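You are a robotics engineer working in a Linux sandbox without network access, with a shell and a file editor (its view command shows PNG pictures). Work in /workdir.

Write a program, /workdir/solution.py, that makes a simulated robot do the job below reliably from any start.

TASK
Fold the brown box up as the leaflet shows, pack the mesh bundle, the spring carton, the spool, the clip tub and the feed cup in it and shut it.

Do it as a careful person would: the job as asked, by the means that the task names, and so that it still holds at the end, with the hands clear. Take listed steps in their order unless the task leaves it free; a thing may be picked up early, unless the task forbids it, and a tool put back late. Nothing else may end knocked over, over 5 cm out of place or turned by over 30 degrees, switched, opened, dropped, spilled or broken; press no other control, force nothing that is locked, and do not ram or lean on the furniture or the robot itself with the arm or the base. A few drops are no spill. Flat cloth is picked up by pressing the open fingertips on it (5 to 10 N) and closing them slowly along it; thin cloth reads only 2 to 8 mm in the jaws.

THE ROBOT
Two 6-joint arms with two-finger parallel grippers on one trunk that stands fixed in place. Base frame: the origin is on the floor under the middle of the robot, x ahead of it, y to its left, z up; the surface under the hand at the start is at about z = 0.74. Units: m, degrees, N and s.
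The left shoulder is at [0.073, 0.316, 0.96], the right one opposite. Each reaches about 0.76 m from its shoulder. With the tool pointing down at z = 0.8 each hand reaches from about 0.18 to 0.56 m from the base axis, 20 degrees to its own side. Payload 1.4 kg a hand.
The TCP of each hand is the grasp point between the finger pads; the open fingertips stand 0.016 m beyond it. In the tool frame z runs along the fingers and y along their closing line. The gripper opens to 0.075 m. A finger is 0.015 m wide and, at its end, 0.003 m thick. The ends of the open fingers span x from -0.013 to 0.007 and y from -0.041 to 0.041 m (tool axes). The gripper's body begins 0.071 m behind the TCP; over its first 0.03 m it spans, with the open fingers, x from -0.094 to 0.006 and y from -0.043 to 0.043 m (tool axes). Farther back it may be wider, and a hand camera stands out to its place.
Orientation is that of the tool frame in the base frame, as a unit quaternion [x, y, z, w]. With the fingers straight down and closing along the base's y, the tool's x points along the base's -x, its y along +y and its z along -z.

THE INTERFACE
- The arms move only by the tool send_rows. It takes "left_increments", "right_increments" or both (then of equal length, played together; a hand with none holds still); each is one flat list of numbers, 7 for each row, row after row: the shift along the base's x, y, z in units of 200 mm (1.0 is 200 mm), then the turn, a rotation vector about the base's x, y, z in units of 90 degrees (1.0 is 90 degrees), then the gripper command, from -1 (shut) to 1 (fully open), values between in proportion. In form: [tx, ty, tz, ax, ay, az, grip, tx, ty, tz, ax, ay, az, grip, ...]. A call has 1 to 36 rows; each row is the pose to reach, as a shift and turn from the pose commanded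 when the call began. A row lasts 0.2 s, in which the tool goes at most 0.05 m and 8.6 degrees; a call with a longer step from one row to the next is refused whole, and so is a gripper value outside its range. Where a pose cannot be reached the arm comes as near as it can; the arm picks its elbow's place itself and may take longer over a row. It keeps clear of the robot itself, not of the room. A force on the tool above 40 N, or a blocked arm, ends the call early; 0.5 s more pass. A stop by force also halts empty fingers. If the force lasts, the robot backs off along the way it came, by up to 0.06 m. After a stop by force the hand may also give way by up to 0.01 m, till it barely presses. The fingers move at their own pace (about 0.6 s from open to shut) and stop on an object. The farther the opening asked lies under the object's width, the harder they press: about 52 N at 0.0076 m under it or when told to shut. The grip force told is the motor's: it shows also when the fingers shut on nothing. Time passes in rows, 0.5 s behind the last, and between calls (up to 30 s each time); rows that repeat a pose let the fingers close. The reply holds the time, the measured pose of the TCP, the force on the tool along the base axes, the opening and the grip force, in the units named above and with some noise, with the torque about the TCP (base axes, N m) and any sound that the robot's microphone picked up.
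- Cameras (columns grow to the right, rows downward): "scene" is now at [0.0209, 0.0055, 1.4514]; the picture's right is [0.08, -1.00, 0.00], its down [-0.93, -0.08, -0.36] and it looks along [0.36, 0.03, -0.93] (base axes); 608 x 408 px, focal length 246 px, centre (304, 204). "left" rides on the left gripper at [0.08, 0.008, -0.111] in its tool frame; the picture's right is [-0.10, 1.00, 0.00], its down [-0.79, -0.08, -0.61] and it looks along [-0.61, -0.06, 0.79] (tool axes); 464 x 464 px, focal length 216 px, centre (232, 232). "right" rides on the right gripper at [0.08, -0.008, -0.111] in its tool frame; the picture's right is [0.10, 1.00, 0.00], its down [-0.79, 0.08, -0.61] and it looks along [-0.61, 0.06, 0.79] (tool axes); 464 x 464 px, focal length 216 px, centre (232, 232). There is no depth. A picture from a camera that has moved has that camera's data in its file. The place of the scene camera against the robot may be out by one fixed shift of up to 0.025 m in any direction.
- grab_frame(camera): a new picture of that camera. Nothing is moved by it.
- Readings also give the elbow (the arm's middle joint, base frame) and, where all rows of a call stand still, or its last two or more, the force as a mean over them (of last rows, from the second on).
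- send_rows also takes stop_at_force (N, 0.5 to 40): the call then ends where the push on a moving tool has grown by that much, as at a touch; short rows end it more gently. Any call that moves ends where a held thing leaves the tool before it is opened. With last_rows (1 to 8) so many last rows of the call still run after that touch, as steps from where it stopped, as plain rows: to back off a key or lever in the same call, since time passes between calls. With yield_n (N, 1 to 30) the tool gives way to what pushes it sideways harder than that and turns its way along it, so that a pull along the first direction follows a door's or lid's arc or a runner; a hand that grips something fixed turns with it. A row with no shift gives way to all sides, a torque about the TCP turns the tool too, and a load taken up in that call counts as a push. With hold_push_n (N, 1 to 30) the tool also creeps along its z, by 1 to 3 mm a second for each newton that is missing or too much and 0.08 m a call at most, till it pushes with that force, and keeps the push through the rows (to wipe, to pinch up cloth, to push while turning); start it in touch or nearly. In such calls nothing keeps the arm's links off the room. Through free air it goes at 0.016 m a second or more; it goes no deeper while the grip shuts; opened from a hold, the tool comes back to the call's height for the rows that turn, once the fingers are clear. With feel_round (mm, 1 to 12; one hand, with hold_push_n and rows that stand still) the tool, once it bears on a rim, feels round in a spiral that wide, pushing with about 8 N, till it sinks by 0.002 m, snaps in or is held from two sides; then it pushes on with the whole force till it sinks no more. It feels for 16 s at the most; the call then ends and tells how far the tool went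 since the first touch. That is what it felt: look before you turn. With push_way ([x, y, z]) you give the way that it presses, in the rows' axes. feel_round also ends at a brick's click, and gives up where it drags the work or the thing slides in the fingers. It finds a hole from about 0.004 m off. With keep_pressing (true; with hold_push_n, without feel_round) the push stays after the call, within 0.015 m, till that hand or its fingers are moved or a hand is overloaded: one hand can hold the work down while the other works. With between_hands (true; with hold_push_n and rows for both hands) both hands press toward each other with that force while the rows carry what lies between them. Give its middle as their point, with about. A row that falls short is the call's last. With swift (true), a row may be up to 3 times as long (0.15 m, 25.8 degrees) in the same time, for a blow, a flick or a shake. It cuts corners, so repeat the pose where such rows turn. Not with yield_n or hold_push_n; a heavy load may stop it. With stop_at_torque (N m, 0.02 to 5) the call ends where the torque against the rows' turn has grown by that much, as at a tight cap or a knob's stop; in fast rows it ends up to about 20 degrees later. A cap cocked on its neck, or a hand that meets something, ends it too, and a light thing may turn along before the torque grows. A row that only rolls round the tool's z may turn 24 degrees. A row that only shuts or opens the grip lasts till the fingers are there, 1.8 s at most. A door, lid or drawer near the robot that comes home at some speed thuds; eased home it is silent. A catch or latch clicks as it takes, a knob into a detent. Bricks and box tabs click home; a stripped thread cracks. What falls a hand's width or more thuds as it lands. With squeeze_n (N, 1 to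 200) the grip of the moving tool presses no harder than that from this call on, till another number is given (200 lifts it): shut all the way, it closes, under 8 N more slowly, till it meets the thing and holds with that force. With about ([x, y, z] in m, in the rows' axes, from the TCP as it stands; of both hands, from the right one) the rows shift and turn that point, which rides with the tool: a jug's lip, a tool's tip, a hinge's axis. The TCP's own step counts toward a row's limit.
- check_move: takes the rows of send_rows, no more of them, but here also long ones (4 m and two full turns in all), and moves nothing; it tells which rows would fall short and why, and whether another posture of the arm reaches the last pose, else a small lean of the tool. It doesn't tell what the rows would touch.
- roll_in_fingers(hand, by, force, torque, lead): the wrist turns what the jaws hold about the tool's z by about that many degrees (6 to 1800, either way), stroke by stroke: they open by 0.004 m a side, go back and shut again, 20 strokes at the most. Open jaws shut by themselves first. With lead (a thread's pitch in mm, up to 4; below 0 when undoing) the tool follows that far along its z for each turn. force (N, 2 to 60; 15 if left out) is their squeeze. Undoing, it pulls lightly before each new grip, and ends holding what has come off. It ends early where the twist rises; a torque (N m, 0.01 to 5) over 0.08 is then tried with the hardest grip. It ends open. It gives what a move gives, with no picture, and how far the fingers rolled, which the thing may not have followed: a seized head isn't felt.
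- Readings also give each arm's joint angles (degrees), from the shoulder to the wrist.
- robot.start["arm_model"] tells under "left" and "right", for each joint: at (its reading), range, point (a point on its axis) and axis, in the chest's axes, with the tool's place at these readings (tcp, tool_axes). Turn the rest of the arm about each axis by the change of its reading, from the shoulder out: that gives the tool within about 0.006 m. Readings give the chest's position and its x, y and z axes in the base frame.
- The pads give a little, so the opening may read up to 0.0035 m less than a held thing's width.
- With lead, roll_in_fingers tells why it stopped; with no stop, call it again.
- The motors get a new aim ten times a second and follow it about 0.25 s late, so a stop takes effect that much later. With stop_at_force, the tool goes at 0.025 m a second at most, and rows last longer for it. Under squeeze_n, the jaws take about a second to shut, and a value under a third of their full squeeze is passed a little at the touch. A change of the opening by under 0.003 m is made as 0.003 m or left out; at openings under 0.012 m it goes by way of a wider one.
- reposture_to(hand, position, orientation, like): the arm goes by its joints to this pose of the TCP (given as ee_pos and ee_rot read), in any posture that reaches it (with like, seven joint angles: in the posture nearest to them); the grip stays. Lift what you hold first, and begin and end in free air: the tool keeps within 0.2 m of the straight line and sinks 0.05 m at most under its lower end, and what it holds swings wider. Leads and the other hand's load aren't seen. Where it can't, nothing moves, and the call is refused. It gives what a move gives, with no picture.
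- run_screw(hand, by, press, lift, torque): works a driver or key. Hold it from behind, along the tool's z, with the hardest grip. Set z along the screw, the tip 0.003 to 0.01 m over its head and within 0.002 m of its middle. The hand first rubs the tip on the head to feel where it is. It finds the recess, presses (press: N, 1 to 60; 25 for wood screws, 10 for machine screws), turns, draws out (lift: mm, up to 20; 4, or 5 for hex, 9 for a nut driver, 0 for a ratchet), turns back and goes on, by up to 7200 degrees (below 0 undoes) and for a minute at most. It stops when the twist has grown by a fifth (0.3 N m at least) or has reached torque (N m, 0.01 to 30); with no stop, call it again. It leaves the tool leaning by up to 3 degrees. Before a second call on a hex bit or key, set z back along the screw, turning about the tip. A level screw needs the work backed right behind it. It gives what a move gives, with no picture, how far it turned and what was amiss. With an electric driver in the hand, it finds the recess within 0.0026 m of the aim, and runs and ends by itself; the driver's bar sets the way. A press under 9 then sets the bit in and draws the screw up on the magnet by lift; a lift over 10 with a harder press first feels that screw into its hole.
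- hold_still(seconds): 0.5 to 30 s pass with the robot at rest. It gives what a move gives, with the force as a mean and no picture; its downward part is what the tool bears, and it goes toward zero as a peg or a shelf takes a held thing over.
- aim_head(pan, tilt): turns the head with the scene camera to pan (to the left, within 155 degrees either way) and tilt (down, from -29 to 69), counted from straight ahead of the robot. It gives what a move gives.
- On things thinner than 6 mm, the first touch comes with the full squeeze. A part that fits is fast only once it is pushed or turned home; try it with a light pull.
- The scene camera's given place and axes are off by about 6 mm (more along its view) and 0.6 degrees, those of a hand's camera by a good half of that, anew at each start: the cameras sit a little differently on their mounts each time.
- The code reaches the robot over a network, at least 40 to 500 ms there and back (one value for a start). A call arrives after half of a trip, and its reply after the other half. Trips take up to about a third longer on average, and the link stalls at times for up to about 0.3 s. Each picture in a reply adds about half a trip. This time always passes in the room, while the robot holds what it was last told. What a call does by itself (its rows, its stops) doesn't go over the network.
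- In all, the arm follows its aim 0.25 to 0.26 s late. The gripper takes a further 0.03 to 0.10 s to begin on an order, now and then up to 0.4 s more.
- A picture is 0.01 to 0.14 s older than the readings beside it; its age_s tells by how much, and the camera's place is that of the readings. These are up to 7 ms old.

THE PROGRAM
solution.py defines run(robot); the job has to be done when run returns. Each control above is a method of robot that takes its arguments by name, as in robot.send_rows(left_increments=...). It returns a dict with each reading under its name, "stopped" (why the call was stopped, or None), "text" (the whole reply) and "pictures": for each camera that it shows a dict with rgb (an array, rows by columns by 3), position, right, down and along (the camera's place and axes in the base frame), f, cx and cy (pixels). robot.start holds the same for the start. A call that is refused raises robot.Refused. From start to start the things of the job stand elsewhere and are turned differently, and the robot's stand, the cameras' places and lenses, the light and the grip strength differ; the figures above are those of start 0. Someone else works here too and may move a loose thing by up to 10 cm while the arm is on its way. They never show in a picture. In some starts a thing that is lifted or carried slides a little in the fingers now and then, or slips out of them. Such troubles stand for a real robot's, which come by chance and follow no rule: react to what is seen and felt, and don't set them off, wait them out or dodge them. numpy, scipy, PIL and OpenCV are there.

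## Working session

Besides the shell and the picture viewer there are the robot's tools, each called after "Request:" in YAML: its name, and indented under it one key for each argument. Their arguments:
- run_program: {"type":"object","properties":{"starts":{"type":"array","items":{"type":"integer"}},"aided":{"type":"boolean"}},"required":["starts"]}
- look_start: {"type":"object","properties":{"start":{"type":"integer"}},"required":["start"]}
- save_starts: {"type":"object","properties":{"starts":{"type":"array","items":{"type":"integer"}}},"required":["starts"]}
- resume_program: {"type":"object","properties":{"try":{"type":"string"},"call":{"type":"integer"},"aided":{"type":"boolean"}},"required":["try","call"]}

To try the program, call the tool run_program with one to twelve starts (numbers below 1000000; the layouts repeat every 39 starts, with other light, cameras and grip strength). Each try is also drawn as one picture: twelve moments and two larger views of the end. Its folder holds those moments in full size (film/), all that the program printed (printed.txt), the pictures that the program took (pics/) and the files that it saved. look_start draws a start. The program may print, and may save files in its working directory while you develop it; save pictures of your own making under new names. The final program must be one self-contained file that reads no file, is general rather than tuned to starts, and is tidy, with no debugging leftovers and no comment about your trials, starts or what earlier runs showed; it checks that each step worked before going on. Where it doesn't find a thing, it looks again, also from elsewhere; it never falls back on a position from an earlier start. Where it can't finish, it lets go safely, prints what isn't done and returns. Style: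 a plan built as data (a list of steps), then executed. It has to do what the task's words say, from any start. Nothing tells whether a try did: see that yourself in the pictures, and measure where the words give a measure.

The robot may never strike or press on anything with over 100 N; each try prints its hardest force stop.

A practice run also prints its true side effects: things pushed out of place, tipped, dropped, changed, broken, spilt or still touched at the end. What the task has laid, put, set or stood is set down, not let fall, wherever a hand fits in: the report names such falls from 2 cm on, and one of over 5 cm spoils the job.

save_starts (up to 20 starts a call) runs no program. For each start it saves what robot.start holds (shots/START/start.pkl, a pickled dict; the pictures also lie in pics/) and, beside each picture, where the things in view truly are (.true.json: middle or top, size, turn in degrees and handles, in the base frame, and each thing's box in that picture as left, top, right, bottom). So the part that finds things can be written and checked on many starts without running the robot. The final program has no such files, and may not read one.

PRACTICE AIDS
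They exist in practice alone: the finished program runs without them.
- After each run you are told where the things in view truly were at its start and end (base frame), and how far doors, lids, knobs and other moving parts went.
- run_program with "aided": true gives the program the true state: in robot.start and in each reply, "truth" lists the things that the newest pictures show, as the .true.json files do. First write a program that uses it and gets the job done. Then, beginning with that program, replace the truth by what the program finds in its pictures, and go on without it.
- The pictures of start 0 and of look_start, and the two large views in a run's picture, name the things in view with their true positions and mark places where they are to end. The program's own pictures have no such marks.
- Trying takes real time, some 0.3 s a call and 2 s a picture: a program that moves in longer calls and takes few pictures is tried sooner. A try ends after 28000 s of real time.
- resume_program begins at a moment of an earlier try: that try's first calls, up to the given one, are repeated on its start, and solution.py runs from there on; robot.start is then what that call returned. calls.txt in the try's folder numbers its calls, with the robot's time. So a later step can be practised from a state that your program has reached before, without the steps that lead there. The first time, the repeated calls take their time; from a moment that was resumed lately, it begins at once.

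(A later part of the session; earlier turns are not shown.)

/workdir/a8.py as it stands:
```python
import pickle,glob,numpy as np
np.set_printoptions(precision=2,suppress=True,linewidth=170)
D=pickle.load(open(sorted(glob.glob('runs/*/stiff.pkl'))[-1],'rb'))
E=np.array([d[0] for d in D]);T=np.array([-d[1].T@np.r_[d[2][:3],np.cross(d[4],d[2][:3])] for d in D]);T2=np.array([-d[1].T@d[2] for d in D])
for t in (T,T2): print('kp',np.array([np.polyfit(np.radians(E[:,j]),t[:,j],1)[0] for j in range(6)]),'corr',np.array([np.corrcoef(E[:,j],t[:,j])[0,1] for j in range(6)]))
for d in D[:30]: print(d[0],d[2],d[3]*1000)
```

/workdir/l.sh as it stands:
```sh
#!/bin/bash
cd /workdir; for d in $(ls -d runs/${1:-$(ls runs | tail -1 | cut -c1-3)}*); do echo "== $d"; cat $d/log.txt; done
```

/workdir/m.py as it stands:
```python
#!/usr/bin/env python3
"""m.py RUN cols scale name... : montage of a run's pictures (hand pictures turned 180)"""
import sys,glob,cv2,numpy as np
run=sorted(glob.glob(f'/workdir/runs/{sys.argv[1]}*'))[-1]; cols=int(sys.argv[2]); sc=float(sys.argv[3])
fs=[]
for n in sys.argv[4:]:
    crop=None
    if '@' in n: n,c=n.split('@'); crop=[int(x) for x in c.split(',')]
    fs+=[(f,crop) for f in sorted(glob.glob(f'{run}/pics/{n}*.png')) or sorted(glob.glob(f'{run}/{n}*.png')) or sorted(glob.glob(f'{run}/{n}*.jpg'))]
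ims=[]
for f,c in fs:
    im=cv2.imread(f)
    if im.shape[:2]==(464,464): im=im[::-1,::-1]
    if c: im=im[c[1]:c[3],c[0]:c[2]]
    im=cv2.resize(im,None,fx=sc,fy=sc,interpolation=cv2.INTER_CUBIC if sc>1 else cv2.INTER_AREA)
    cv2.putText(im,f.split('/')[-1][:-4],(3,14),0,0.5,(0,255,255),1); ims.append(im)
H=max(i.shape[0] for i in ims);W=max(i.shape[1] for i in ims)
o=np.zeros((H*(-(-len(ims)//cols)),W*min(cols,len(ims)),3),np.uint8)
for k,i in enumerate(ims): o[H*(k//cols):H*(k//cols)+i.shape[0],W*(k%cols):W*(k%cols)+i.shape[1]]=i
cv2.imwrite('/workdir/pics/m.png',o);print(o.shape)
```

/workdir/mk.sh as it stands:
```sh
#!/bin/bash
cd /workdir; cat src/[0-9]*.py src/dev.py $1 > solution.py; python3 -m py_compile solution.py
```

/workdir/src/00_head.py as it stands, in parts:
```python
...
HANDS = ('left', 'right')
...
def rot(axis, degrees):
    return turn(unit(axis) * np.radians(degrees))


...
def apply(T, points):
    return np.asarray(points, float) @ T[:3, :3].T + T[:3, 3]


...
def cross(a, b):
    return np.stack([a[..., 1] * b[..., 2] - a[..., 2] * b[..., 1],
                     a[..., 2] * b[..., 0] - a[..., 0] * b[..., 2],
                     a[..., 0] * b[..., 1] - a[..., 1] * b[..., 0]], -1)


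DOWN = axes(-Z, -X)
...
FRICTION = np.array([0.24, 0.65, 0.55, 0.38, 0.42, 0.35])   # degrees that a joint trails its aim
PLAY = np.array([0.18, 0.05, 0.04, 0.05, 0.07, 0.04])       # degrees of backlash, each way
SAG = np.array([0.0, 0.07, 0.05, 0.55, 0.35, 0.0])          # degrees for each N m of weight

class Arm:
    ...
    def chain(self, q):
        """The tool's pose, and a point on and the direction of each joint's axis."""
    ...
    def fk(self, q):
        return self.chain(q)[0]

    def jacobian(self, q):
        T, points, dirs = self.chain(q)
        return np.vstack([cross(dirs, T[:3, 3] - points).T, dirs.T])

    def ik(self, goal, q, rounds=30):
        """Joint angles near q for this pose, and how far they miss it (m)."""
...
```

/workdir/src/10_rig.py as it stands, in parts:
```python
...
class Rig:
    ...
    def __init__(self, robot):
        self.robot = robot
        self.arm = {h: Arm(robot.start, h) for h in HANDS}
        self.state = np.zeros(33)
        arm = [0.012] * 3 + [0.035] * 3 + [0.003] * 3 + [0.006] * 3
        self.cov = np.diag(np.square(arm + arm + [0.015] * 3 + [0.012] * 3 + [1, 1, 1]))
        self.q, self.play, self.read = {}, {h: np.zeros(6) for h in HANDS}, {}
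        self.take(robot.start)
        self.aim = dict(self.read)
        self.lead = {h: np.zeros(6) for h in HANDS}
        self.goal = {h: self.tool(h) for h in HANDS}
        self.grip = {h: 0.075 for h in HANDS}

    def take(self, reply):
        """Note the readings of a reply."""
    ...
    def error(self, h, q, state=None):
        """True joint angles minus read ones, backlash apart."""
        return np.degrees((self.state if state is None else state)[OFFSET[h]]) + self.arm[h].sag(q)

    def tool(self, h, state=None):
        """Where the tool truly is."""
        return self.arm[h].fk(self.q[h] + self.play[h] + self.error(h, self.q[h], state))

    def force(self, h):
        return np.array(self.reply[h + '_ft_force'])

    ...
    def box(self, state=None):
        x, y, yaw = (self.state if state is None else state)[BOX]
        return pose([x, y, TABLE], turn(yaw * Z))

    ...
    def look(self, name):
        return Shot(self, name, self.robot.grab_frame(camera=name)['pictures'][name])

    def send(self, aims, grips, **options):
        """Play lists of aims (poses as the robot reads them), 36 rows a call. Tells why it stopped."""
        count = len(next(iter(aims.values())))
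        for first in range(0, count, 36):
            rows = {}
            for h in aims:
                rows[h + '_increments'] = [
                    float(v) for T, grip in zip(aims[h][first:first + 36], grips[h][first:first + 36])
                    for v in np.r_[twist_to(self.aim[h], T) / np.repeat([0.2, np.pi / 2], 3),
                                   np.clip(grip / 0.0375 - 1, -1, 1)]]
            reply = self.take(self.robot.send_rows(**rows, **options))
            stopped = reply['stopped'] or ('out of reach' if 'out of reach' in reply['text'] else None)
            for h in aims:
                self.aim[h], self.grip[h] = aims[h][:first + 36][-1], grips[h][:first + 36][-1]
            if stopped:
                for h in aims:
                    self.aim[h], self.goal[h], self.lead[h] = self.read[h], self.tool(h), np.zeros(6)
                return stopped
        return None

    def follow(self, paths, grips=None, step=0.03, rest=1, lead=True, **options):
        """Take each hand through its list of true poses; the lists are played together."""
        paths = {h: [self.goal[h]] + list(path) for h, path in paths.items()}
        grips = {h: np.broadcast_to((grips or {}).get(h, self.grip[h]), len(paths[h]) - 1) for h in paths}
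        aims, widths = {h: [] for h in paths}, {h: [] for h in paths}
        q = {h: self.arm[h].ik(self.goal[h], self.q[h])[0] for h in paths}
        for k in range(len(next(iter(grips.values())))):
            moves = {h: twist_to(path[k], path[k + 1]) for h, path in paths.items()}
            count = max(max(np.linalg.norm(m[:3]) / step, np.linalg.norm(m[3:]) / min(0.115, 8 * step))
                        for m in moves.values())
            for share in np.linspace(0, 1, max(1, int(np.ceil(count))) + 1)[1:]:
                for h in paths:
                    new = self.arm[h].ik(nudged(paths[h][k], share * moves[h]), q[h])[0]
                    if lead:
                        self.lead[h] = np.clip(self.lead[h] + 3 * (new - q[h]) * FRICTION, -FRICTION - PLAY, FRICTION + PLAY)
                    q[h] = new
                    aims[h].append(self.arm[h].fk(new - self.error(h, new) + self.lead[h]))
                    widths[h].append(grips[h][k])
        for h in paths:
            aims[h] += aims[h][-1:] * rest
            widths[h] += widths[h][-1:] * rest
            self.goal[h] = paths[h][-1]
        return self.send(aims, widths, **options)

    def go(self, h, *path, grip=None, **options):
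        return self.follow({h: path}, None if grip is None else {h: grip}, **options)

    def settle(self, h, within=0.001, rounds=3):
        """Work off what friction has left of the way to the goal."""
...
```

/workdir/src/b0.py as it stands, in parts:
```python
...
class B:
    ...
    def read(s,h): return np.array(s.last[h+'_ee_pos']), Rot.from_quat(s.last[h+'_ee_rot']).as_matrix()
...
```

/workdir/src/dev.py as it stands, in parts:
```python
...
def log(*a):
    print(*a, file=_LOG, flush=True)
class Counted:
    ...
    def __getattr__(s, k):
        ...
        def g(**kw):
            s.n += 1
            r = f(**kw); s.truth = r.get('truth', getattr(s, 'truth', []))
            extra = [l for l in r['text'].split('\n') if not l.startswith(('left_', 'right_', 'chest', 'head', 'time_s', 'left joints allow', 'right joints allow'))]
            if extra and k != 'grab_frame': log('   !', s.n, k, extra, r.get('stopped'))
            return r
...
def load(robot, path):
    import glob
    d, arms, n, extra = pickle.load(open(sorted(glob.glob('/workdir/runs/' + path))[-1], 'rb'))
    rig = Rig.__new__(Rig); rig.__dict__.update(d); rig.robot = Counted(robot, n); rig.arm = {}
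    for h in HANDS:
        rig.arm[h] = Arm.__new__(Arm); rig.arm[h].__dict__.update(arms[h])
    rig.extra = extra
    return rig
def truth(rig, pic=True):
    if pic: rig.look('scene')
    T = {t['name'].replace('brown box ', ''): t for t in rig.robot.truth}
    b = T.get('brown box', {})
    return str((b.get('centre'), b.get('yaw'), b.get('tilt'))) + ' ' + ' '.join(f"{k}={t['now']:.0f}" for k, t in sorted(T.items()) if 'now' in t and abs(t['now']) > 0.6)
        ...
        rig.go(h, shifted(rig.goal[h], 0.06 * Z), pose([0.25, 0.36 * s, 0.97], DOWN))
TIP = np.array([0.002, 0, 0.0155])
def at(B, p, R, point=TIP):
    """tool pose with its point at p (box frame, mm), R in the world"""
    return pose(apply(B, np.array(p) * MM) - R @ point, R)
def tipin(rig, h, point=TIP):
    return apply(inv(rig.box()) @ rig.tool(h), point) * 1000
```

Request:
resume_program:
  try: "006_start25"
  call: 26

```text
start 25: the program ran to its end; ended at 159 s after 73 calls; force stops 7, the hardest at 47 N; side effects: none; picture: runs/010_start25/film.png
truly, at the start (base frame, m): brown box middle [0.378, 0.141, 0.741], turned -178.0 degrees; mesh bundle middle [0.301, 0.398, 0.75], turned -98.0 degrees; brown box inside top [0.379, 0.139, 0.743], turned -178.0 degrees; spring carton middle [0.365, -0.343, 0.753], turned -99.0 degrees; spool middle [0.402, 0.428, 0.752], turned 62.0 degrees; clip tub middle [0.54, 0.387, 0.754], turned -44.0 degrees; feed cup middle [0.518, -0.258, 0.755], turned 28.0 degrees; brown box wall top middle [0.375, 0.274, 0.741], turned to -0.0 degrees (shut 90.0, open 0.0); brown box inner wall middle [0.374, 0.299, 0.741], turned to 0.0 degrees (shut 90.0, open 0.0); brown box front wall middle [0.376, 0.249, 0.741], turned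 to -0.0 degrees (shut 90.0, open 0.0); brown box right front ear middle [0.263, 0.248, 0.741], turned to -0.0 degrees (shut 90.0, open 0.0); brown box right side middle [0.265, 0.138, 0.741], turned to 0.0 degrees (shut 90.0, open 0.0); brown box left front ear middle [0.488, 0.254, 0.741], turned to -0.0 degrees (shut 90.0, open 0.0); brown box left side middle [0.492, 0.144, 0.741], turned to 0.0 degrees (shut 90.0, open 0.0); brown box lid flap middle [0.387, -0.169, 0.741], turned to 0.0 degrees (shut 90.0, open 0.0); brown box back wall middle [0.381, 0.033, 0.741], turned to -0.0 degrees (shut 90.0, open 0.0)
truly, at the end (base frame, m): brown box middle [0.378, 0.141, 0.741], turned -178.0 degrees; mesh bundle middle [0.301, 0.398, 0.75], turned -98.0 degrees; brown box inside top [0.379, 0.139, 0.743], turned -178.0 degrees; spring carton middle [0.365, -0.343, 0.753], turned -99.0 degrees; spool middle [0.402, 0.428, 0.752], turned 62.0 degrees; clip tub middle [0.54, 0.387, 0.754], turned -44.0 degrees; feed cup middle [0.518, -0.258, 0.755], turned 28.0 degrees; brown box lid flap middle [0.387, -0.169, 0.741], turned to 0.0 degrees (shut 90.0, open 0.0); brown box right lid wing middle [0.281, -0.076, 0.741], turned to 0.0 degrees (shut 90.0, open 0.0); brown box lid middle [0.384, -0.07, 0.741], turned to 0.0 degrees (shut 90.0, open 0.0); brown box left lid wing middle [0.488, -0.07, 0.741], turned to 0.0 degrees (shut 90.0, open 0.0); brown box right front ear middle [0.263, 0.248, 0.741], turned to -0.0 degrees (shut 90.0, open 0.0); brown box right back ear middle [0.268, 0.03, 0.741], turned to 0.0 degrees (shut 90.0, open 0.0); brown box inner wall middle [0.374, 0.299, 0.741], turned to 0.0 degrees (shut 90.0, open 0.0); brown box back wall middle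 [0.381, 0.033, 0.741], turned to -0.0 degrees (shut 90.0, open 0.0); brown box wall top middle [0.375, 0.274, 0.741], turned to -0.0 degrees (shut 90.0, open 0.0)
truly, parts that move: brown box wall top turns from 90 (shut) to 0 (open) degrees: -0 at the start, -0 to -0 on the way, -0 at the end; brown box inner wall turns from 90 (shut) to 0 (open) degrees: 0 at the start, 0 to 0 on the way, 0 at the end; brown box front wall turns from 90 (shut) to 0 (open) degrees: -0 at the start, -0 to -0 on the way, -0 at the end; brown box right front ear turns from 90 (shut) to 0 (open) degrees: -0 at the start, -0 to -0 on the way, -0 at the end; brown box right side turns from 90 (shut) to 0 (open) degrees: 0 at the start, 0 to 0 on the way, 0 at the end; brown box left front ear turns from 90 (shut) to 0 (open) degrees: -0 at the start, -0 to -0 on the way, -0 at the end; brown box left side turns from 90 (shut) to 0 (open) degrees: 0 at the start, 0 to 0 on the way, 0 at the end; brown box lid flap turns from 90 (shut) to 0 (open) degrees: 0 at the start, 0 to 0 on the way, 0 at the end
```

```bash
cd /workdir; ./l.sh; python3 a8.py
```

```text
== runs/010_start25
0.76 cam right [349.6 -92.1 764.4] uld fall short: row 1 (row 1: the arm would meet the robot's body; short by 0.159 m and 0.0 degrees; no clear posture reaches the last pose from here)
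0.76 cam near [352.9 -94.8 766.7] uld fall short: row 1 (row 1: the arm would meet the robot's body; short by 0.117 m and 0.0 degrees; no clear posture reaches the last pose from here)
0.8 cam right [350.1 -91.7 804. ] uld fall short: row 1 (row 1: the arm would meet the robot's body; short by 0.137 m and 0.0 degrees; no clear posture reaches the last pose from here)
0.8 cam near [353.5 -94.4 806.3] uld fall short: row 1 (row 1: the arm would meet the robot's body; short by 0.117 m and 0.0 degrees; no clear posture reaches the last pose from here)
0.86 cam right [350.9 -90.9 863.5] uld fall short: row 1 (row 1: the arm would meet the robot's body; short by 0.117 m and 0.0 degrees; no clear posture reaches the last pose from here)
0.86 cam near [354.4 -93.9 865.8] uld fall short: row 1 (row 1: the arm would meet the robot's body; short by 0.117 m and 0.0 degrees; no clear posture reaches the last pose from here)
   ! 63 send_rows ['stops so far: 1, the hardest at 40 N', 'stopped in row 2 (right hand): the force on the tool passed its limit at 40 N (the readings are from after the stop); the commanded pose is now the measured one'] stopped in row 2 (right hand): the force on the tool passed its limit at 40 N (the readings are from after the stop); the commanded pose is now the measured one
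   ! 64 send_rows ['stops so far: 2, the hardest at 42 N', 'stopped in row 5 (right hand): the force on the tool passed its limit at 42 N (the readings are from after the stop); the commanded pose is now the measured one'] stopped in row 5 (right hand): the force on the tool passed its limit at 42 N (the readings are from after the stop); the commanded pose is now the measured one
   ! 65 send_rows ['stops so far: 2, the hardest at 42 N'] None
   ! 66 send_rows ['stops so far: 3, the hardest at 43 N', 'stopped in row 2 (right hand): the force on the tool passed its limit at 43 N (the readings are from after the stop); the commanded pose is now the measured one'] stopped in row 2 (right hand): the force on the tool passed its limit at 43 N (the readings are from after the stop); the commanded pose is now the measured one
   ! 67 send_rows ['stops so far: 4, the hardest at 46 N', 'stopped in row 3 (right hand): the force on the tool passed its limit at 46 N (the readings are from after the stop); the commanded pose is now the measured one'] stopped in row 3 (right hand): the force on the tool passed its limit at 46 N (the readings are from after the stop); the commanded pose is now the measured one
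   ! 68 send_rows ['stops so far: 5, the hardest at 47 N', 'stopped in row 3 (right hand): the force on the tool passed its limit at 47 N (the readings are from after the stop); the commanded pose is now the measured one'] stopped in row 3 (right hand): the force on the tool passed its limit at 47 N (the readings are from after the stop); the commanded pose is now the measured one
   ! 69 send_rows ['stops so far: 6, the hardest at 47 N', 'stopped in row 4 (right hand): the force on the tool passed its limit at 40 N (the readings are from after the stop); the commanded pose is now the measured one'] stopped in row 4 (right hand): the force on the tool passed its limit at 40 N (the readings are from after the stop); the commanded pose is now the measured one
   ! 70 send_rows ['stops so far: 6, the hardest at 47 N'] None
   ! 71 send_rows ['stops so far: 7, the hardest at 47 N', 'stopped in row 3 (right hand): the force on the tool passed its limit at 42 N (the readings are from after the stop); the commanded pose is now the measured one'] stopped in row 3 (right hand): the force on the tool passed its limit at 42 N (the readings are from after the stop); the commanded pose is now the measured one
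   ! 72 send_rows ['stops so far: 7, the hardest at 47 N'] None
   ! 73 send_rows ['stops so far: 7, the hardest at 47 N'] None
   ! 74 send_rows ['stops so far: 7, the hardest at 47 N'] None
   ! 75 send_rows ['stops so far: 7, the hardest at 47 N'] None
   ! 76 send_rows ['stops so far: 7, the hardest at 47 N'] None
   ! 77 send_rows ['stops so far: 7, the hardest at 47 N'] None
   ! 78 send_rows ['stops so far: 7, the hardest at 47 N'] None
   ! 79 send_rows ['stops so far: 7, the hardest at 47 N'] None
   ! 80 send_rows ['stops so far: 7, the hardest at 47 N'] None
   ! 81 send_rows ['stops so far: 7, the hardest at 47 N'] None
   ! 82 send_rows ['stops so far: 7, the hardest at 47 N'] None
   ! 83 send_rows ['stops so far: 7, the hardest at 47 N'] None
   ! 84 send_rows ['stops so far: 7, the hardest at 47 N'] None
   ! 85 send_rows ['stops so far: 7, the hardest at 47 N'] None
   ! 86 send_rows ['stops so far: 7, the hardest at 47 N'] None
   ! 87 send_rows ['stops so far: 7, the hardest at 47 N'] None
   ! 88 send_rows ['stops so far: 7, the hardest at 47 N'] None
   ! 89 send_rows ['stops so far: 7, the hardest at 47 N'] None
   ! 90 send_rows ['stops so far: 7, the hardest at 47 N'] None
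   ! 91 send_rows ['stops so far: 7, the hardest at 47 N'] None
   ! 92 send_rows ['stops so far: 7, the hardest at 47 N'] None
   ! 93 send_rows ['stops so far: 7, the hardest at 47 N'] None
kp [72.74 68.89 76.09 13.01 12.68  9.29] corr [0.98 0.91 0.91 0.82 0.87 0.75]
kp [73.8  69.22 77.03 11.92 10.15 10.68] corr [0.98 0.91 0.94 0.83 0.87 0.86]
[-0.36  0.63  0.36 -0.31  0.16 -0.41] [ 0.1   0.2   1.7   0.03  0.04 -0.05] [ 407.52 -239.66  738.37]
[-0.32  2.01  0.55 -1.89  0.16 -0.38] [-2.9   1.    7.4  -0.08  0.   -0.02] [ 407.52 -239.66  737.94]
[-0.31  3.43  0.56 -3.32  0.16 -0.37] [-4.6   0.   12.2  -0.07  0.04 -0.02] [ 407.39 -239.68  737.17]
[-0.29  5.17  1.21 -6.16  0.23 -0.34] [-4.7   0.4  20.3  -0.08  0.11 -0.02] [ 407.44 -239.67  735.66]
[-0.35  4.86  1.16 -7.54  0.39 -0.49] [-5.1   0.5  19.6  -0.09 -0.1  -0.04] [ 407.71 -240.03  735.64]
[-0.5   4.62  1.01 -8.79  0.41 -0.61] [-5.5   0.3  19.2  -0.08 -0.14 -0.03] [ 408.09 -240.09  735.85]
[-0.11  4.85  2.39 -6.04  0.43 -0.07] [ 1.7  -0.1  21.3  -0.1   0.24  0.01] [ 407.3  -240.15  735.64]
[-0.03  5.07  2.59 -4.93  0.43  0.1 ] [ 2.3  -0.6  21.6  -0.12  0.21  0.06] [ 406.82 -240.22  735.85]
[-0.18  5.24  1.13 -6.12  0.46 -0.24] [-3.9   0.2  20.6  -0.11  0.1   0.  ] [ 407.39 -240.05  735.84]
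[ 0.59  4.98  1.43 -6.62  0.41  0.66] [-3.   -3.2  20.6   0.02  0.07  0.1 ] [ 407.55 -239.57  735.64]
[ 0.97  5.19  1.08 -6.57 -0.87  1.06] [-3.1  -3.5  20.8  -0.02  0.08  0.04] [ 407.33 -238.02  735.94]
[-0.8   4.62  2.16 -6.99  1.47 -0.63] [ 0.1   2.1  19.7  -0.15  0.21  0.01] [ 407.66 -240.59  735.83]
[-1.04  4.47  2.39 -7.    3.22 -1.01] [ 1.3   2.3  19.6  -0.1   0.14  0.02] [ 407.94 -241.42  735.82]
[ 0.52  4.82  1.71 -6.71  2.52  0.56] [-2.1  -1.   20.5   0.03  0.08  0.08] [ 407.74 -240.09  735.71]
[ 0.42  2.01  1.65 -3.76  2.27  0.46] [ 3.4  -1.   10.3   0.07  0.14  0.11] [ 407.77 -240.16  736.86]
[-0.2   1.16  0.52 -0.99 -0.39  0.28] [-0.8  -0.1   6.3  -0.1   0.04 -0.01] [ 444.95 -209.42  741.06]
[-0.04  2.88  0.48 -2.62  0.33 -0.04] [-5.2  -1.9  12.3  -0.14  0.11 -0.01] [ 444.27 -207.79  740.56]
[ 0.68  4.26  0.5  -3.98  1.77 -0.5 ] [-8.6  -4.5  18.2  -0.14  0.12  0.01] [ 444.31 -208.06  739.07]
[ 1.38  6.67  0.29 -6.19  3.26 -1.2 ] [-15.   -10.1   32.5   -0.15   0.2    0.06] [ 444.1  -207.98  737.67]
[ 1.55  6.86 -0.16 -7.41  3.74 -1.58] [-15.8  -11.1   32.3   -0.19   0.11   0.07] [ 444.36 -208.16  737.3 ]
[0. 0. 0. 0. 0. 0.] [ 1.6  -1.4   1.9   0.07  0.09 -0.02] [ 443.32 -205.57  742.  ]
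[0. 0. 0. 0. 0. 0.] [ 0.4  -1.7   1.8   0.    0.04 -0.03] [ 445.7  -207.74  741.  ]
[ 2.18  5.74  0.83 -2.33  4.25 -2.14] [-12.3  -12.4   33.4   -0.05   0.23  -0.01] [ 444.65 -209.97  735.47]
[0. 0. 0. 0. 0. 0.] [ 0.9  -2.5   5.9  -0.08  0.08 -0.04] [ 445.56 -207.79  740.27]
[0. 0. 0. 0. 0. 0.] [ 1.   -0.7   3.1  -0.09  0.07 -0.02] [ 446.11 -209.58  740.68]
[0. 0. 0. 0. 0. 0.] [ 0.7  -1.2   0.3  -0.06  0.11 -0.06] [ 446.3  -209.55  741.02]
[0. 0. 0. 0. 0. 0.] [ 0.   -1.4   1.5   0.04  0.07  0.  ] [ 447.69 -207.62  741.13]
[ 0.01  6.28  0.06 -3.48  4.64 -2.85] [-16.    -5.5   32.7   -0.13   0.13  -0.06] [ 447.83 -209.25  736.41]
[0. 0. 0. 0. 0. 0.] [ 0.8  -0.7   1.2  -0.03  0.09 -0.01] [ 447.21 -207.83  740.28]
[ 1.44  3.27  0.49 -1.73  3.24 -1.33] [-8.5  -6.9  21.8   0.03  0.04 -0.01] [ 448.97 -209.65  738.73]
```

```bash
cd /workdir
python3 - <<'E'
s=open('/workdir/src/00_head.py').read()
s=s.replace("SAG = np","STIFFNESS = np.array([80, 80, 80, 10, 10, 10])              # N m a radian\nTIP = np.array([0.002, 0, 0.0155])                          # the end of the shut fingers, tool frame\nSAG = np")
s=s.replace("""    def jacobian(self, q):
        T, points, dirs = self.chain(q)
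        return np.vstack([cross(dirs, T[:3, 3] - points).T, dirs.T])
""","""    def jacobian(self, q, point=(0, 0, 0)):
        T, points, dirs = self.chain(q)
        return np.vstack([cross(dirs, apply(T, point) - points).T, dirs.T])

    def strain(self, q, force):
        \"\"\"How far the aim must lie beyond q for the fingertips to push with this force.\"\"\"
        return np.degrees(self.jacobian(q, TIP)[:3].T @ force / STIFFNESS) if np.any(force) else 0
""")
open('/workdir/src/00_head.py','w').write(s)
s=open('/workdir/src/10_rig.py').read()
s=s.replace("        self.grip = {h: 0.075 for h in HANDS}\n","        self.grip = {h: 0.075 for h in HANDS}\n        self.push = {h: np.zeros(3) for h in HANDS}\n")
s=s.replace("self.aim[h], self.goal[h], self.lead[h] = self.read[h], self.tool(h), np.zeros(6)","self.aim[h], self.goal[h] = self.read[h], self.tool(h)\n                    self.lead[h], self.push[h] = np.zeros(6), np.zeros(3)")
s=s.replace("def follow(self, paths, grips=None, step","def follow(self, paths, grips=None, pushes=None, step")
s=s.replace("        aims, widths = {h: [] for h in paths}, {h: [] for h in paths}\n","""        pushes = {h: np.vstack([self.push[h], np.broadcast_to((pushes or {}).get(h, np.zeros(3)), (len(paths[h]) - 1, 3))])
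                  for h in paths}
        aims, widths = {h: [] for h in paths}, {h: [] for h in paths}
""")
s=s.replace("""            count = max(max(np.linalg.norm(m[:3]) / step, np.linalg.norm(m[3:]) / min(0.115, 8 * step))
                        for m in moves.values())""","""            count = max(max(np.linalg.norm(m[:3]) / step, np.linalg.norm(m[3:]) / min(0.115, 8 * step),
                            np.linalg.norm(pushes[h][k + 1] - pushes[h][k]) / 2) for h, m in moves.items())""")
s=s.replace("aims[h].append(self.arm[h].fk(new - self.error(h, new) + self.lead[h]))","""strain = self.arm[h].strain(new, pushes[h][k] + share * (pushes[h][k + 1] - pushes[h][k]))
                    aims[h].append(self.arm[h].fk(new - self.error(h, new) + self.lead[h] + strain))""")
s=s.replace("self.goal[h] = paths[h][-1]","self.goal[h], self.push[h] = paths[h][-1], pushes[h][-1]")
s=s.replace("""    def go(self, h, *path, grip=None, **options):
        return self.follow({h: path}, None if grip is None else {h: grip}, **options)
""","""    def go(self, h, *path, grip=None, push=(0, 0, 0), **options):
        return self.follow({h: path}, None if grip is None else {h: grip}, {h: push}, **options)

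    def felt(self, h):
        \"\"\"The force that the fingertips put on things, from how far the joints lag behind their aim.\"\"\"
        arm = self.arm[h]
        lag = arm.ik(self.aim[h], self.q[h])[0] - self.q[h]
        J = np.degrees(arm.jacobian(self.q[h], TIP)[:3].T / STIFFNESS[:, None])
        return np.linalg.lstsq(J / FRICTION[:, None], lag / FRICTION, rcond=None)[0]
""")
open('/workdir/src/10_rig.py','w').write(s)
s=open('/workdir/src/dev.py').read()
s=s.replace("TIP = np.array([0.002, 0, 0.0155])\n","").replace("'time_s',","'time_s', 'stops so far',").replace("extra, r.get('stopped'))","str(extra)[:260])").replace("    rig.extra = extra\n","    rig.extra = extra\n    if not hasattr(rig, 'push'): rig.push = {h: np.zeros(3) for h in HANDS}\n")
open('/workdir/src/dev.py','w').write(s)
E
cat > e.py <<'E'
def run(robot):
    rig = load(robot,'006*/cp_cal.pkl'); B=rig.box(); b=B[:3,:3]
    Rr=rot(X,25)@rot(Z,20)@DOWN
    Rl=rot(X,-30)@DOWN
    rig.follow({'right':[at(B,(20,40,60),Rr),at(B,(20,40,8),Rr)],'left':[at(B,(0,-188,70),Rl),at(B,(0,-188,6),Rl)]},{'left':0,'right':0})
    rig.settle('right');rig.settle('left')
    rig.go('right',at(B,(20,40,1),Rr),step=.005); rig.go('right',rig.tool('right'),push=-10*Z); log(tipin(rig,'right'),rig.felt('right'),truth(rig))
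    def st(p,F=(0,0,0),pic=False):
        rig.go('left',at(B,p,Rl),push=b@F,step=.005); log(p,F,tipin(rig,'left'),b.T@rig.felt('left'),truth(rig))
        if pic: rig.look('left')
    st((0,-188,0),(0,0,-2))
    st((0,-179,0),(0,0,-1.5),1); st((0,-178,0),(0,2,0)); st((0,-178,2),(0,3,1),1); st((0,-178,5),(0,3,1)); st((0,-177,10),(0,3,1),1); st((0,-174,20),(0,2,1));st((0,-165,30),(0,1,1),1)
    st((0,-140,30)); st((0,-120,30),pic=1); st((0,-100,30)); st((0,-90,30),pic=1)
    st((0,-190,30),pic=1)
E
./mk.sh e.py
```

```text
(no output)
```

Request:
resume_program:
  try: "006_start25"
  call: 26
  aided: true

```text
start 25: the program ran to its end; ended at 76 s after 40 calls; force stops 0; side effects: spares is still touched; picture: runs/011_start25/film.png
truly, at the start (base frame, m): brown box middle [0.378, 0.141, 0.741], turned -178.0 degrees; mesh bundle middle [0.301, 0.398, 0.75], turned -98.0 degrees; brown box inside top [0.379, 0.139, 0.743], turned -178.0 degrees; spring carton middle [0.365, -0.343, 0.753], turned -99.0 degrees; spool middle [0.402, 0.428, 0.752], turned 62.0 degrees; clip tub middle [0.54, 0.387, 0.754], turned -44.0 degrees; feed cup middle [0.518, -0.258, 0.755], turned 28.0 degrees; brown box wall top middle [0.375, 0.274, 0.741], turned to -0.0 degrees (shut 90.0, open 0.0); brown box inner wall middle [0.374, 0.299, 0.741], turned to 0.0 degrees (shut 90.0, open 0.0); brown box front wall middle [0.376, 0.249, 0.741], turned to -0.0 degrees (shut 90.0, open 0.0); brown box right front ear middle [0.263, 0.248, 0.741], turned to -0.0 degrees (shut 90.0, open 0.0); brown box right side middle [0.265, 0.138, 0.741], turned to 0.0 degrees (shut 90.0, open 0.0); brown box left front ear middle [0.488, 0.254, 0.741], turned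 to -0.0 degrees (shut 90.0, open 0.0); brown box left side middle [0.492, 0.144, 0.741], turned to 0.0 degrees (shut 90.0, open 0.0); brown box lid flap middle [0.387, -0.169, 0.741], turned to 0.0 degrees (shut 90.0, open 0.0); brown box back wall middle [0.381, 0.033, 0.741], turned to -0.0 degrees (shut 90.0, open 0.0)
truly, at the end (base frame, m): brown box middle [0.378, 0.141, 0.741], turned -178.0 degrees; mesh bundle middle [0.301, 0.398, 0.75], turned -98.0 degrees; brown box inside top [0.378, 0.139, 0.743], turned -178.0 degrees; spring carton middle [0.365, -0.343, 0.753], turned -99.0 degrees; spool middle [0.402, 0.428, 0.752], turned 62.0 degrees; clip tub middle [0.54, 0.387, 0.754], turned -44.0 degrees; brown box inner wall middle [0.374, 0.298, 0.742], turned to -0.0 degrees (shut 90.0, open 0.0); brown box back wall middle [0.381, 0.033, 0.741], turned to 0.0 degrees (shut 90.0, open 0.0); brown box wall top middle [0.375, 0.274, 0.742], turned to -0.1 degrees (shut 90.0, open 0.0); brown box front wall middle [0.375, 0.249, 0.742], turned to 0.0 degrees (shut 90.0, open 0.0); brown box right side middle [0.265, 0.138, 0.741], turned to 0.0 degrees (shut 90.0, open 0.0); brown box right back ear middle [0.268, 0.03, 0.742], turned to 0.0 degrees (shut 90.0, open 0.0); brown box left side middle [0.492, 0.144, 0.741], turned to 0.0 degrees (shut 90.0, open 0.0); brown box left front ear middle [0.488, 0.254, 0.742], turned to -0.0 degrees (shut 90.0, open 0.0); brown box left back ear middle [0.494, 0.036, 0.741], turned to 0.0 degrees (shut 90.0, open 0.0); brown box right front ear middle [0.262, 0.248, 0.742], turned to -0.0 degrees (shut 90.0, open 0.0)
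truly, parts that move: brown box wall top turns from 90 (shut) to 0 (open) degrees: -0 at the start, -0.1 to -0 on the way, -0.1 at the end; brown box inner wall turns from 90 (shut) to 0 (open) degrees: 0 at the start, 0 to 0 on the way, -0 at the end; brown box front wall turns from 90 (shut) to 0 (open) degrees: -0 at the start, -0 to -0 on the way, 0 at the end; brown box right front ear turns from 90 (shut) to 0 (open) degrees: -0 at the start, -0 to -0 on the way, -0 at the end; brown box right side turns from 90 (shut) to 0 (open) degrees: 0 at the start, 0 to 0 on the way, 0 at the end; brown box left front ear turns from 90 (shut) to 0 (open) degrees: -0 at the start, -0 to -0 on the way, -0 at the end; brown box left side turns from 90 (shut) to 0 (open) degrees: 0 at the start, 0 to 0 on the way, 0 at the end; brown box lid flap turns from 90 (shut) to 0 (open) degrees: 0 at the start, 0 to 0 on the way, 0 at the end
```

```bash
cd /workdir; ./l.sh; ./m.py 011 4 1 '*left'
```

```text
== runs/011_start25
[20.8 41.5  0.2] [-0.8  0.3 -9.5] ([0.378, 0.141, 0.741], -178.0, 0) 
(0, -188, 0) (0, 0, -2) [  -4.  -190.2   -0. ] [ 0.5  0.8 -3.1] ([0.378, 0.141, 0.741], -178.0, 0) 
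(0, -179, 0) (0, 0, -1.5) [  -3.8 -185.6   -0.1] [ 0.3  2.6 -3.8] ([0.378, 0.141, 0.741], -178.0, 0) 
(0, -178, 0) (0, 2, 0) [  -3.7 -177.4    1.6] [ 0.1  2.4 -0.6] ([0.378, 0.141, 0.741], -178.0, 0) 
(0, -178, 2) (0, 3, 1) [   3.1 -165.9    7.4] [-0.2  1.   0.1] ([0.378, 0.141, 0.741], -178.0, 0) 
(0, -178, 5) (0, 3, 1) [   7.5 -163.9   10. ] [-0.2  0.5  0.6] ([0.378, 0.141, 0.741], -178.0, 0) 
(0, -177, 10) (0, 3, 1) [   7.6 -162.9   15.1] [-0.1  0.5  0.5] ([0.378, 0.141, 0.741], -178.0, 0) 
(0, -174, 20) (0, 2, 1) [   5.7 -162.5   23.4] [ 0.3  0.4 -0.2] ([0.378, 0.141, 0.741], -178.0, 0) 
(0, -165, 30) (0, 1, 1) [   2.4 -156.9   33.7] [ 0.5  0.6 -1.2] ([0.378, 0.141, 0.741], -178.0, 0) 
(0, -140, 30) (0, 0, 0) [   1.3 -137.5   30.6] [-0.1  0.5 -1.2] ([0.378, 0.141, 0.741], -178.0, 0) 
(0, -120, 30) (0, 0, 0) [   2.1 -117.9   29.6] [-0.2  0.4 -0.5] ([0.378, 0.141, 0.741], -178.0, 0) 
(0, -100, 30) (0, 0, 0) [  2.4 -98.7  30.5] [-0.3  0.7 -0.7] ([0.378, 0.141, 0.741], -178.0, 0) 
(0, -90, 30) (0, 0, 0) [  1.  -89.1  29.9] [-0.3  0.8 -0.9] ([0.378, 0.141, 0.741], -178.0, 0) 
(0, -190, 30) (0, 0, 0) [  -0.7 -189.8   30. ] [ 0.2 -0.8  0.5] ([0.378, 0.141, 0.741], -178.0, 0) 
(928, 1856, 3)
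```

View /workdir/pics/m.png

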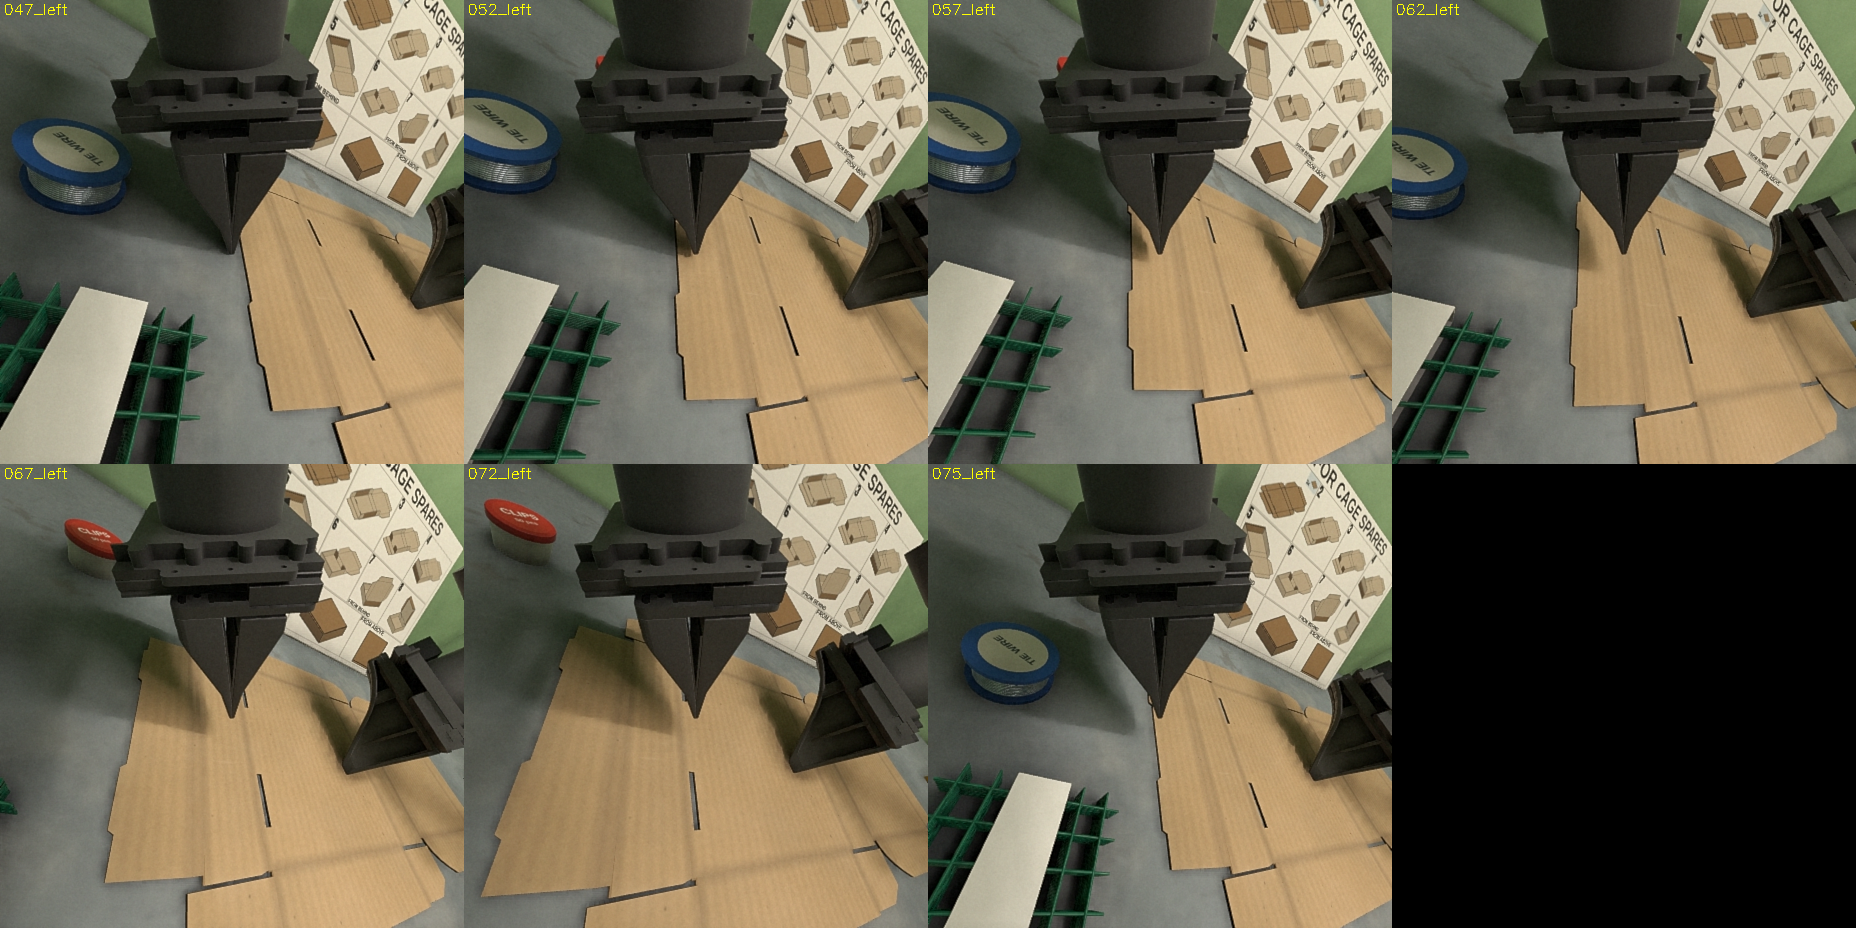

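```bash
cd /workdir; cat > e.py <<'E'
def run(robot):
    rig = load(robot,'006*/cp_cal.pkl'); B=rig.box(); b=B[:3,:3]
    Rr=rot(X,25)@rot(Z,20)@DOWN
    rig.go('right',at(B,(20,50,60),Rr),at(B,(20,50,8),Rr),grip=0);rig.settle('right')
    rig.go('right',at(B,(20,50,1),Rr),step=.005); rig.go('right',rig.tool('right'),push=-12*Z); log(tipin(rig,'right'),rig.felt('right'),truth(rig))
    for tilt,g in ((10,.04),(25,.04),(45,.04),(12,0)):
        log('tilt',tilt,g)
        Rl=rot(Z,2)@rot(X,-tilt)@DOWN; pt=np.array([.002,g/2,.0155])
        rig.go('left',at(B,(0,-186,40),Rl,pt),at(B,(0,-186,6),Rl,pt),grip=g);rig.settle('left')
        def st(p,F=(0,0,0),pic=False):
            rig.go('left',at(B,p,Rl,pt),push=b@F,step=.003); log(p,F,tipin(rig,'left',pt),b.T@rig.felt('left'),truth(rig,pic))
            if pic: rig.look('left')
        st((0,-183,-1),(0,0,-3))
        st((0,-176,-1),(0,3,-3)); st((0,-176,-1),(0,5,-2),1); st((0,-176,2),(0,4,0)); st((0,-176,6),(0,4,1),1); st((0,-174,15),(0,3,1),1)
        if 'wall' in truth(rig,0):
            st((0,-160,25)); st((0,-140,30)); st((0,-120,30),pic=1); st((0,-100,30)); st((0,-90,30),pic=1)
            st((0,-190,30),pic=1); break
        st((0,-190,20))
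E
./mk.sh e.py
```

```text
(no output)
```

Request:
resume_program:
  try: "006_start25"
  call: 26
  aided: true

```text
start 25: the program ran to its end; ended at 86 s after 35 calls; force stops 0; side effects: spares is still touched; picture: runs/012_start25/film.png
truly, at the start (base frame, m): brown box middle [0.378, 0.141, 0.741], turned -178.0 degrees; mesh bundle middle [0.301, 0.398, 0.75], turned -98.0 degrees; brown box inside top [0.379, 0.139, 0.743], turned -178.0 degrees; spring carton middle [0.365, -0.343, 0.753], turned -99.0 degrees; spool middle [0.402, 0.428, 0.752], turned 62.0 degrees; clip tub middle [0.54, 0.387, 0.754], turned -44.0 degrees; feed cup middle [0.518, -0.258, 0.755], turned 28.0 degrees; brown box wall top middle [0.375, 0.274, 0.741], turned to -0.0 degrees (shut 90.0, open 0.0); brown box inner wall middle [0.374, 0.299, 0.741], turned to 0.0 degrees (shut 90.0, open 0.0); brown box front wall middle [0.376, 0.249, 0.741], turned to -0.0 degrees (shut 90.0, open 0.0); brown box right front ear middle [0.263, 0.248, 0.741], turned to -0.0 degrees (shut 90.0, open 0.0); brown box right side middle [0.265, 0.138, 0.741], turned to 0.0 degrees (shut 90.0, open 0.0); brown box left front ear middle [0.488, 0.254, 0.741], turned to -0.0 degrees (shut 90.0, open 0.0); brown box left side middle [0.492, 0.144, 0.741], turned to 0.0 degrees (shut 90.0, open 0.0); brown box lid flap middle [0.387, -0.169, 0.741], turned to 0.0 degrees (shut 90.0, open 0.0); brown box back wall middle [0.381, 0.033, 0.741], turned to -0.0 degrees (shut 90.0, open 0.0)
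truly, at the end (base frame, m): brown box middle [0.378, 0.141, 0.741], turned -178.0 degrees; mesh bundle middle [0.301, 0.398, 0.75], turned -98.0 degrees; brown box inside top [0.378, 0.139, 0.743], turned -178.0 degrees; spool middle [0.402, 0.428, 0.752], turned 62.0 degrees; clip tub middle [0.54, 0.387, 0.754], turned -44.0 degrees; brown box inner wall middle [0.374, 0.298, 0.742], turned to 0.8 degrees (shut 90.0, open 0.0); brown box back wall middle [0.381, 0.032, 0.741], turned to 0.1 degrees (shut 90.0, open 0.0); brown box wall top middle [0.375, 0.274, 0.742], turned to 0.6 degrees (shut 90.0, open 0.0); brown box front wall middle [0.376, 0.249, 0.741], turned to -0.0 degrees (shut 90.0, open 0.0); brown box right side middle [0.265, 0.138, 0.741], turned to 0.0 degrees (shut 90.0, open 0.0); brown box right back ear middle [0.268, 0.03, 0.742], turned to 0.1 degrees (shut 90.0, open 0.0); brown box left front ear middle [0.488, 0.254, 0.742], turned to -0.0 degrees (shut 90.0, open 0.0); brown box left side middle [0.492, 0.144, 0.742], turned to 0.0 degrees (shut 90.0, open 0.0); brown box right front ear middle [0.263, 0.248, 0.742], turned to -0.0 degrees (shut 90.0, open 0.0); brown box left back ear middle [0.494, 0.036, 0.742], turned to 0.0 degrees (shut 90.0, open 0.0); brown box lid middle [0.384, -0.07, 0.742], turned to -0.0 degrees (shut 90.0, open 0.0)
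truly, parts that move: brown box wall top turns from 90 (shut) to 0 (open) degrees: -0 at the start, -0 to 3.3 on the way, 0.6 at the end; brown box inner wall turns from 90 (shut) to 0 (open) degrees: 0 at the start, 0 to 2.7 on the way, 0.8 at the end; brown box front wall turns from 90 (shut) to 0 (open) degrees: -0 at the start, -0 to 6.4 on the way, -0 at the end; brown box right front ear turns from 90 (shut) to 0 (open) degrees: -0 at the start, -0 to -0 on the way, -0 at the end; brown box right side turns from 90 (shut) to 0 (open) degrees: 0 at the start, 0 to 0 on the way, 0 at the end; brown box left front ear turns from 90 (shut) to 0 (open) degrees: -0 at the start, -0 to -0 on the way, -0 at the end; brown box left side turns from 90 (shut) to 0 (open) degrees: 0 at the start, 0 to 0 on the way, 0 at the end; brown box lid flap turns from 90 (shut) to 0 (open) degrees: 0 at the start, 0 to 0 on the way, 0 at the end
```

```bash
cd /workdir; ./l.sh; ./m.py 012 4 .8 '*left'
```

```text
== runs/012_start25
[19.2 50.  -0.4] [  0.    0.5 -11.6] ([0.378, 0.141, 0.741], -178.0, 0) 
tilt 10 0.04
(0, -183, -1) (0, 0, -3) [  -0.2 -185.3   -0.2] [ 0.7  1.2 -7.2] ([0.378, 0.141, 0.741], -178.0, 0) 
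(0, -176, -1) (0, 3, -3) [   0.2 -183.9   -0.3] [ 0.5  5.2 -7.8] ([0.378, 0.141, 0.741], -178.0, 0) 
(0, -176, -1) (0, 5, -2) [   0.1 -175.4   -0.1] [ 0.3  5.6 -4.9] ([0.378, 0.141, 0.741], -178.0, 0) 
(0, -176, 2) (0, 4, 0) [   0.5 -175.3    0.1] [0.1 3.9 1.3] ([0.378, 0.141, 0.741], -178.0, 0) 
(0, -176, 6) (0, 4, 1) [   1.1 -175.1    4.6] [-0.1  3.7  3.5] ([0.378, 0.141, 0.741], -178.0, 0) front wall=2
(0, -174, 15) (0, 3, 1) [   0.7 -174.3   14.7] [-0.3  2.9  2.8] ([0.378, 0.141, 0.741], -178.0, 0) front wall=6 inner wall=3 wall top=3
(0, -160, 25) (0, 0, 0) [  -0.  -162.6   24.8] [-0.4  0.4  2.6] ([0.378, 0.141, 0.741], -178.0, 0) inner wall=1
(0, -140, 30) (0, 0, 0) [  -0.6 -143.1   29.7] [-0.2  0.4  2.5] ([0.378, 0.141, 0.741], -178.0, 0) inner wall=1
(0, -120, 30) (0, 0, 0) [  -2.5 -122.9   32. ] [-0.4  0.8 -0.1] ([0.378, 0.141, 0.741], -178.0, 0) inner wall=1
(0, -100, 30) (0, 0, 0) [  -2.6 -103.6   32.9] [-0.1  1.1 -2.2] ([0.378, 0.141, 0.741], -178.0, 0) inner wall=1
(0, -90, 30) (0, 0, 0) [ -2.5 -91.2  30.9] [ 0.   0.6 -0.9] ([0.378, 0.141, 0.741], -178.0, 0) inner wall=1
(0, -190, 30) (0, 0, 0) [  -2.  -191.7   31.6] [ 0.1 -0.   0.5] ([0.378, 0.141, 0.741], -178.0, 0) inner wall=1
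(742, 1484, 3)
```

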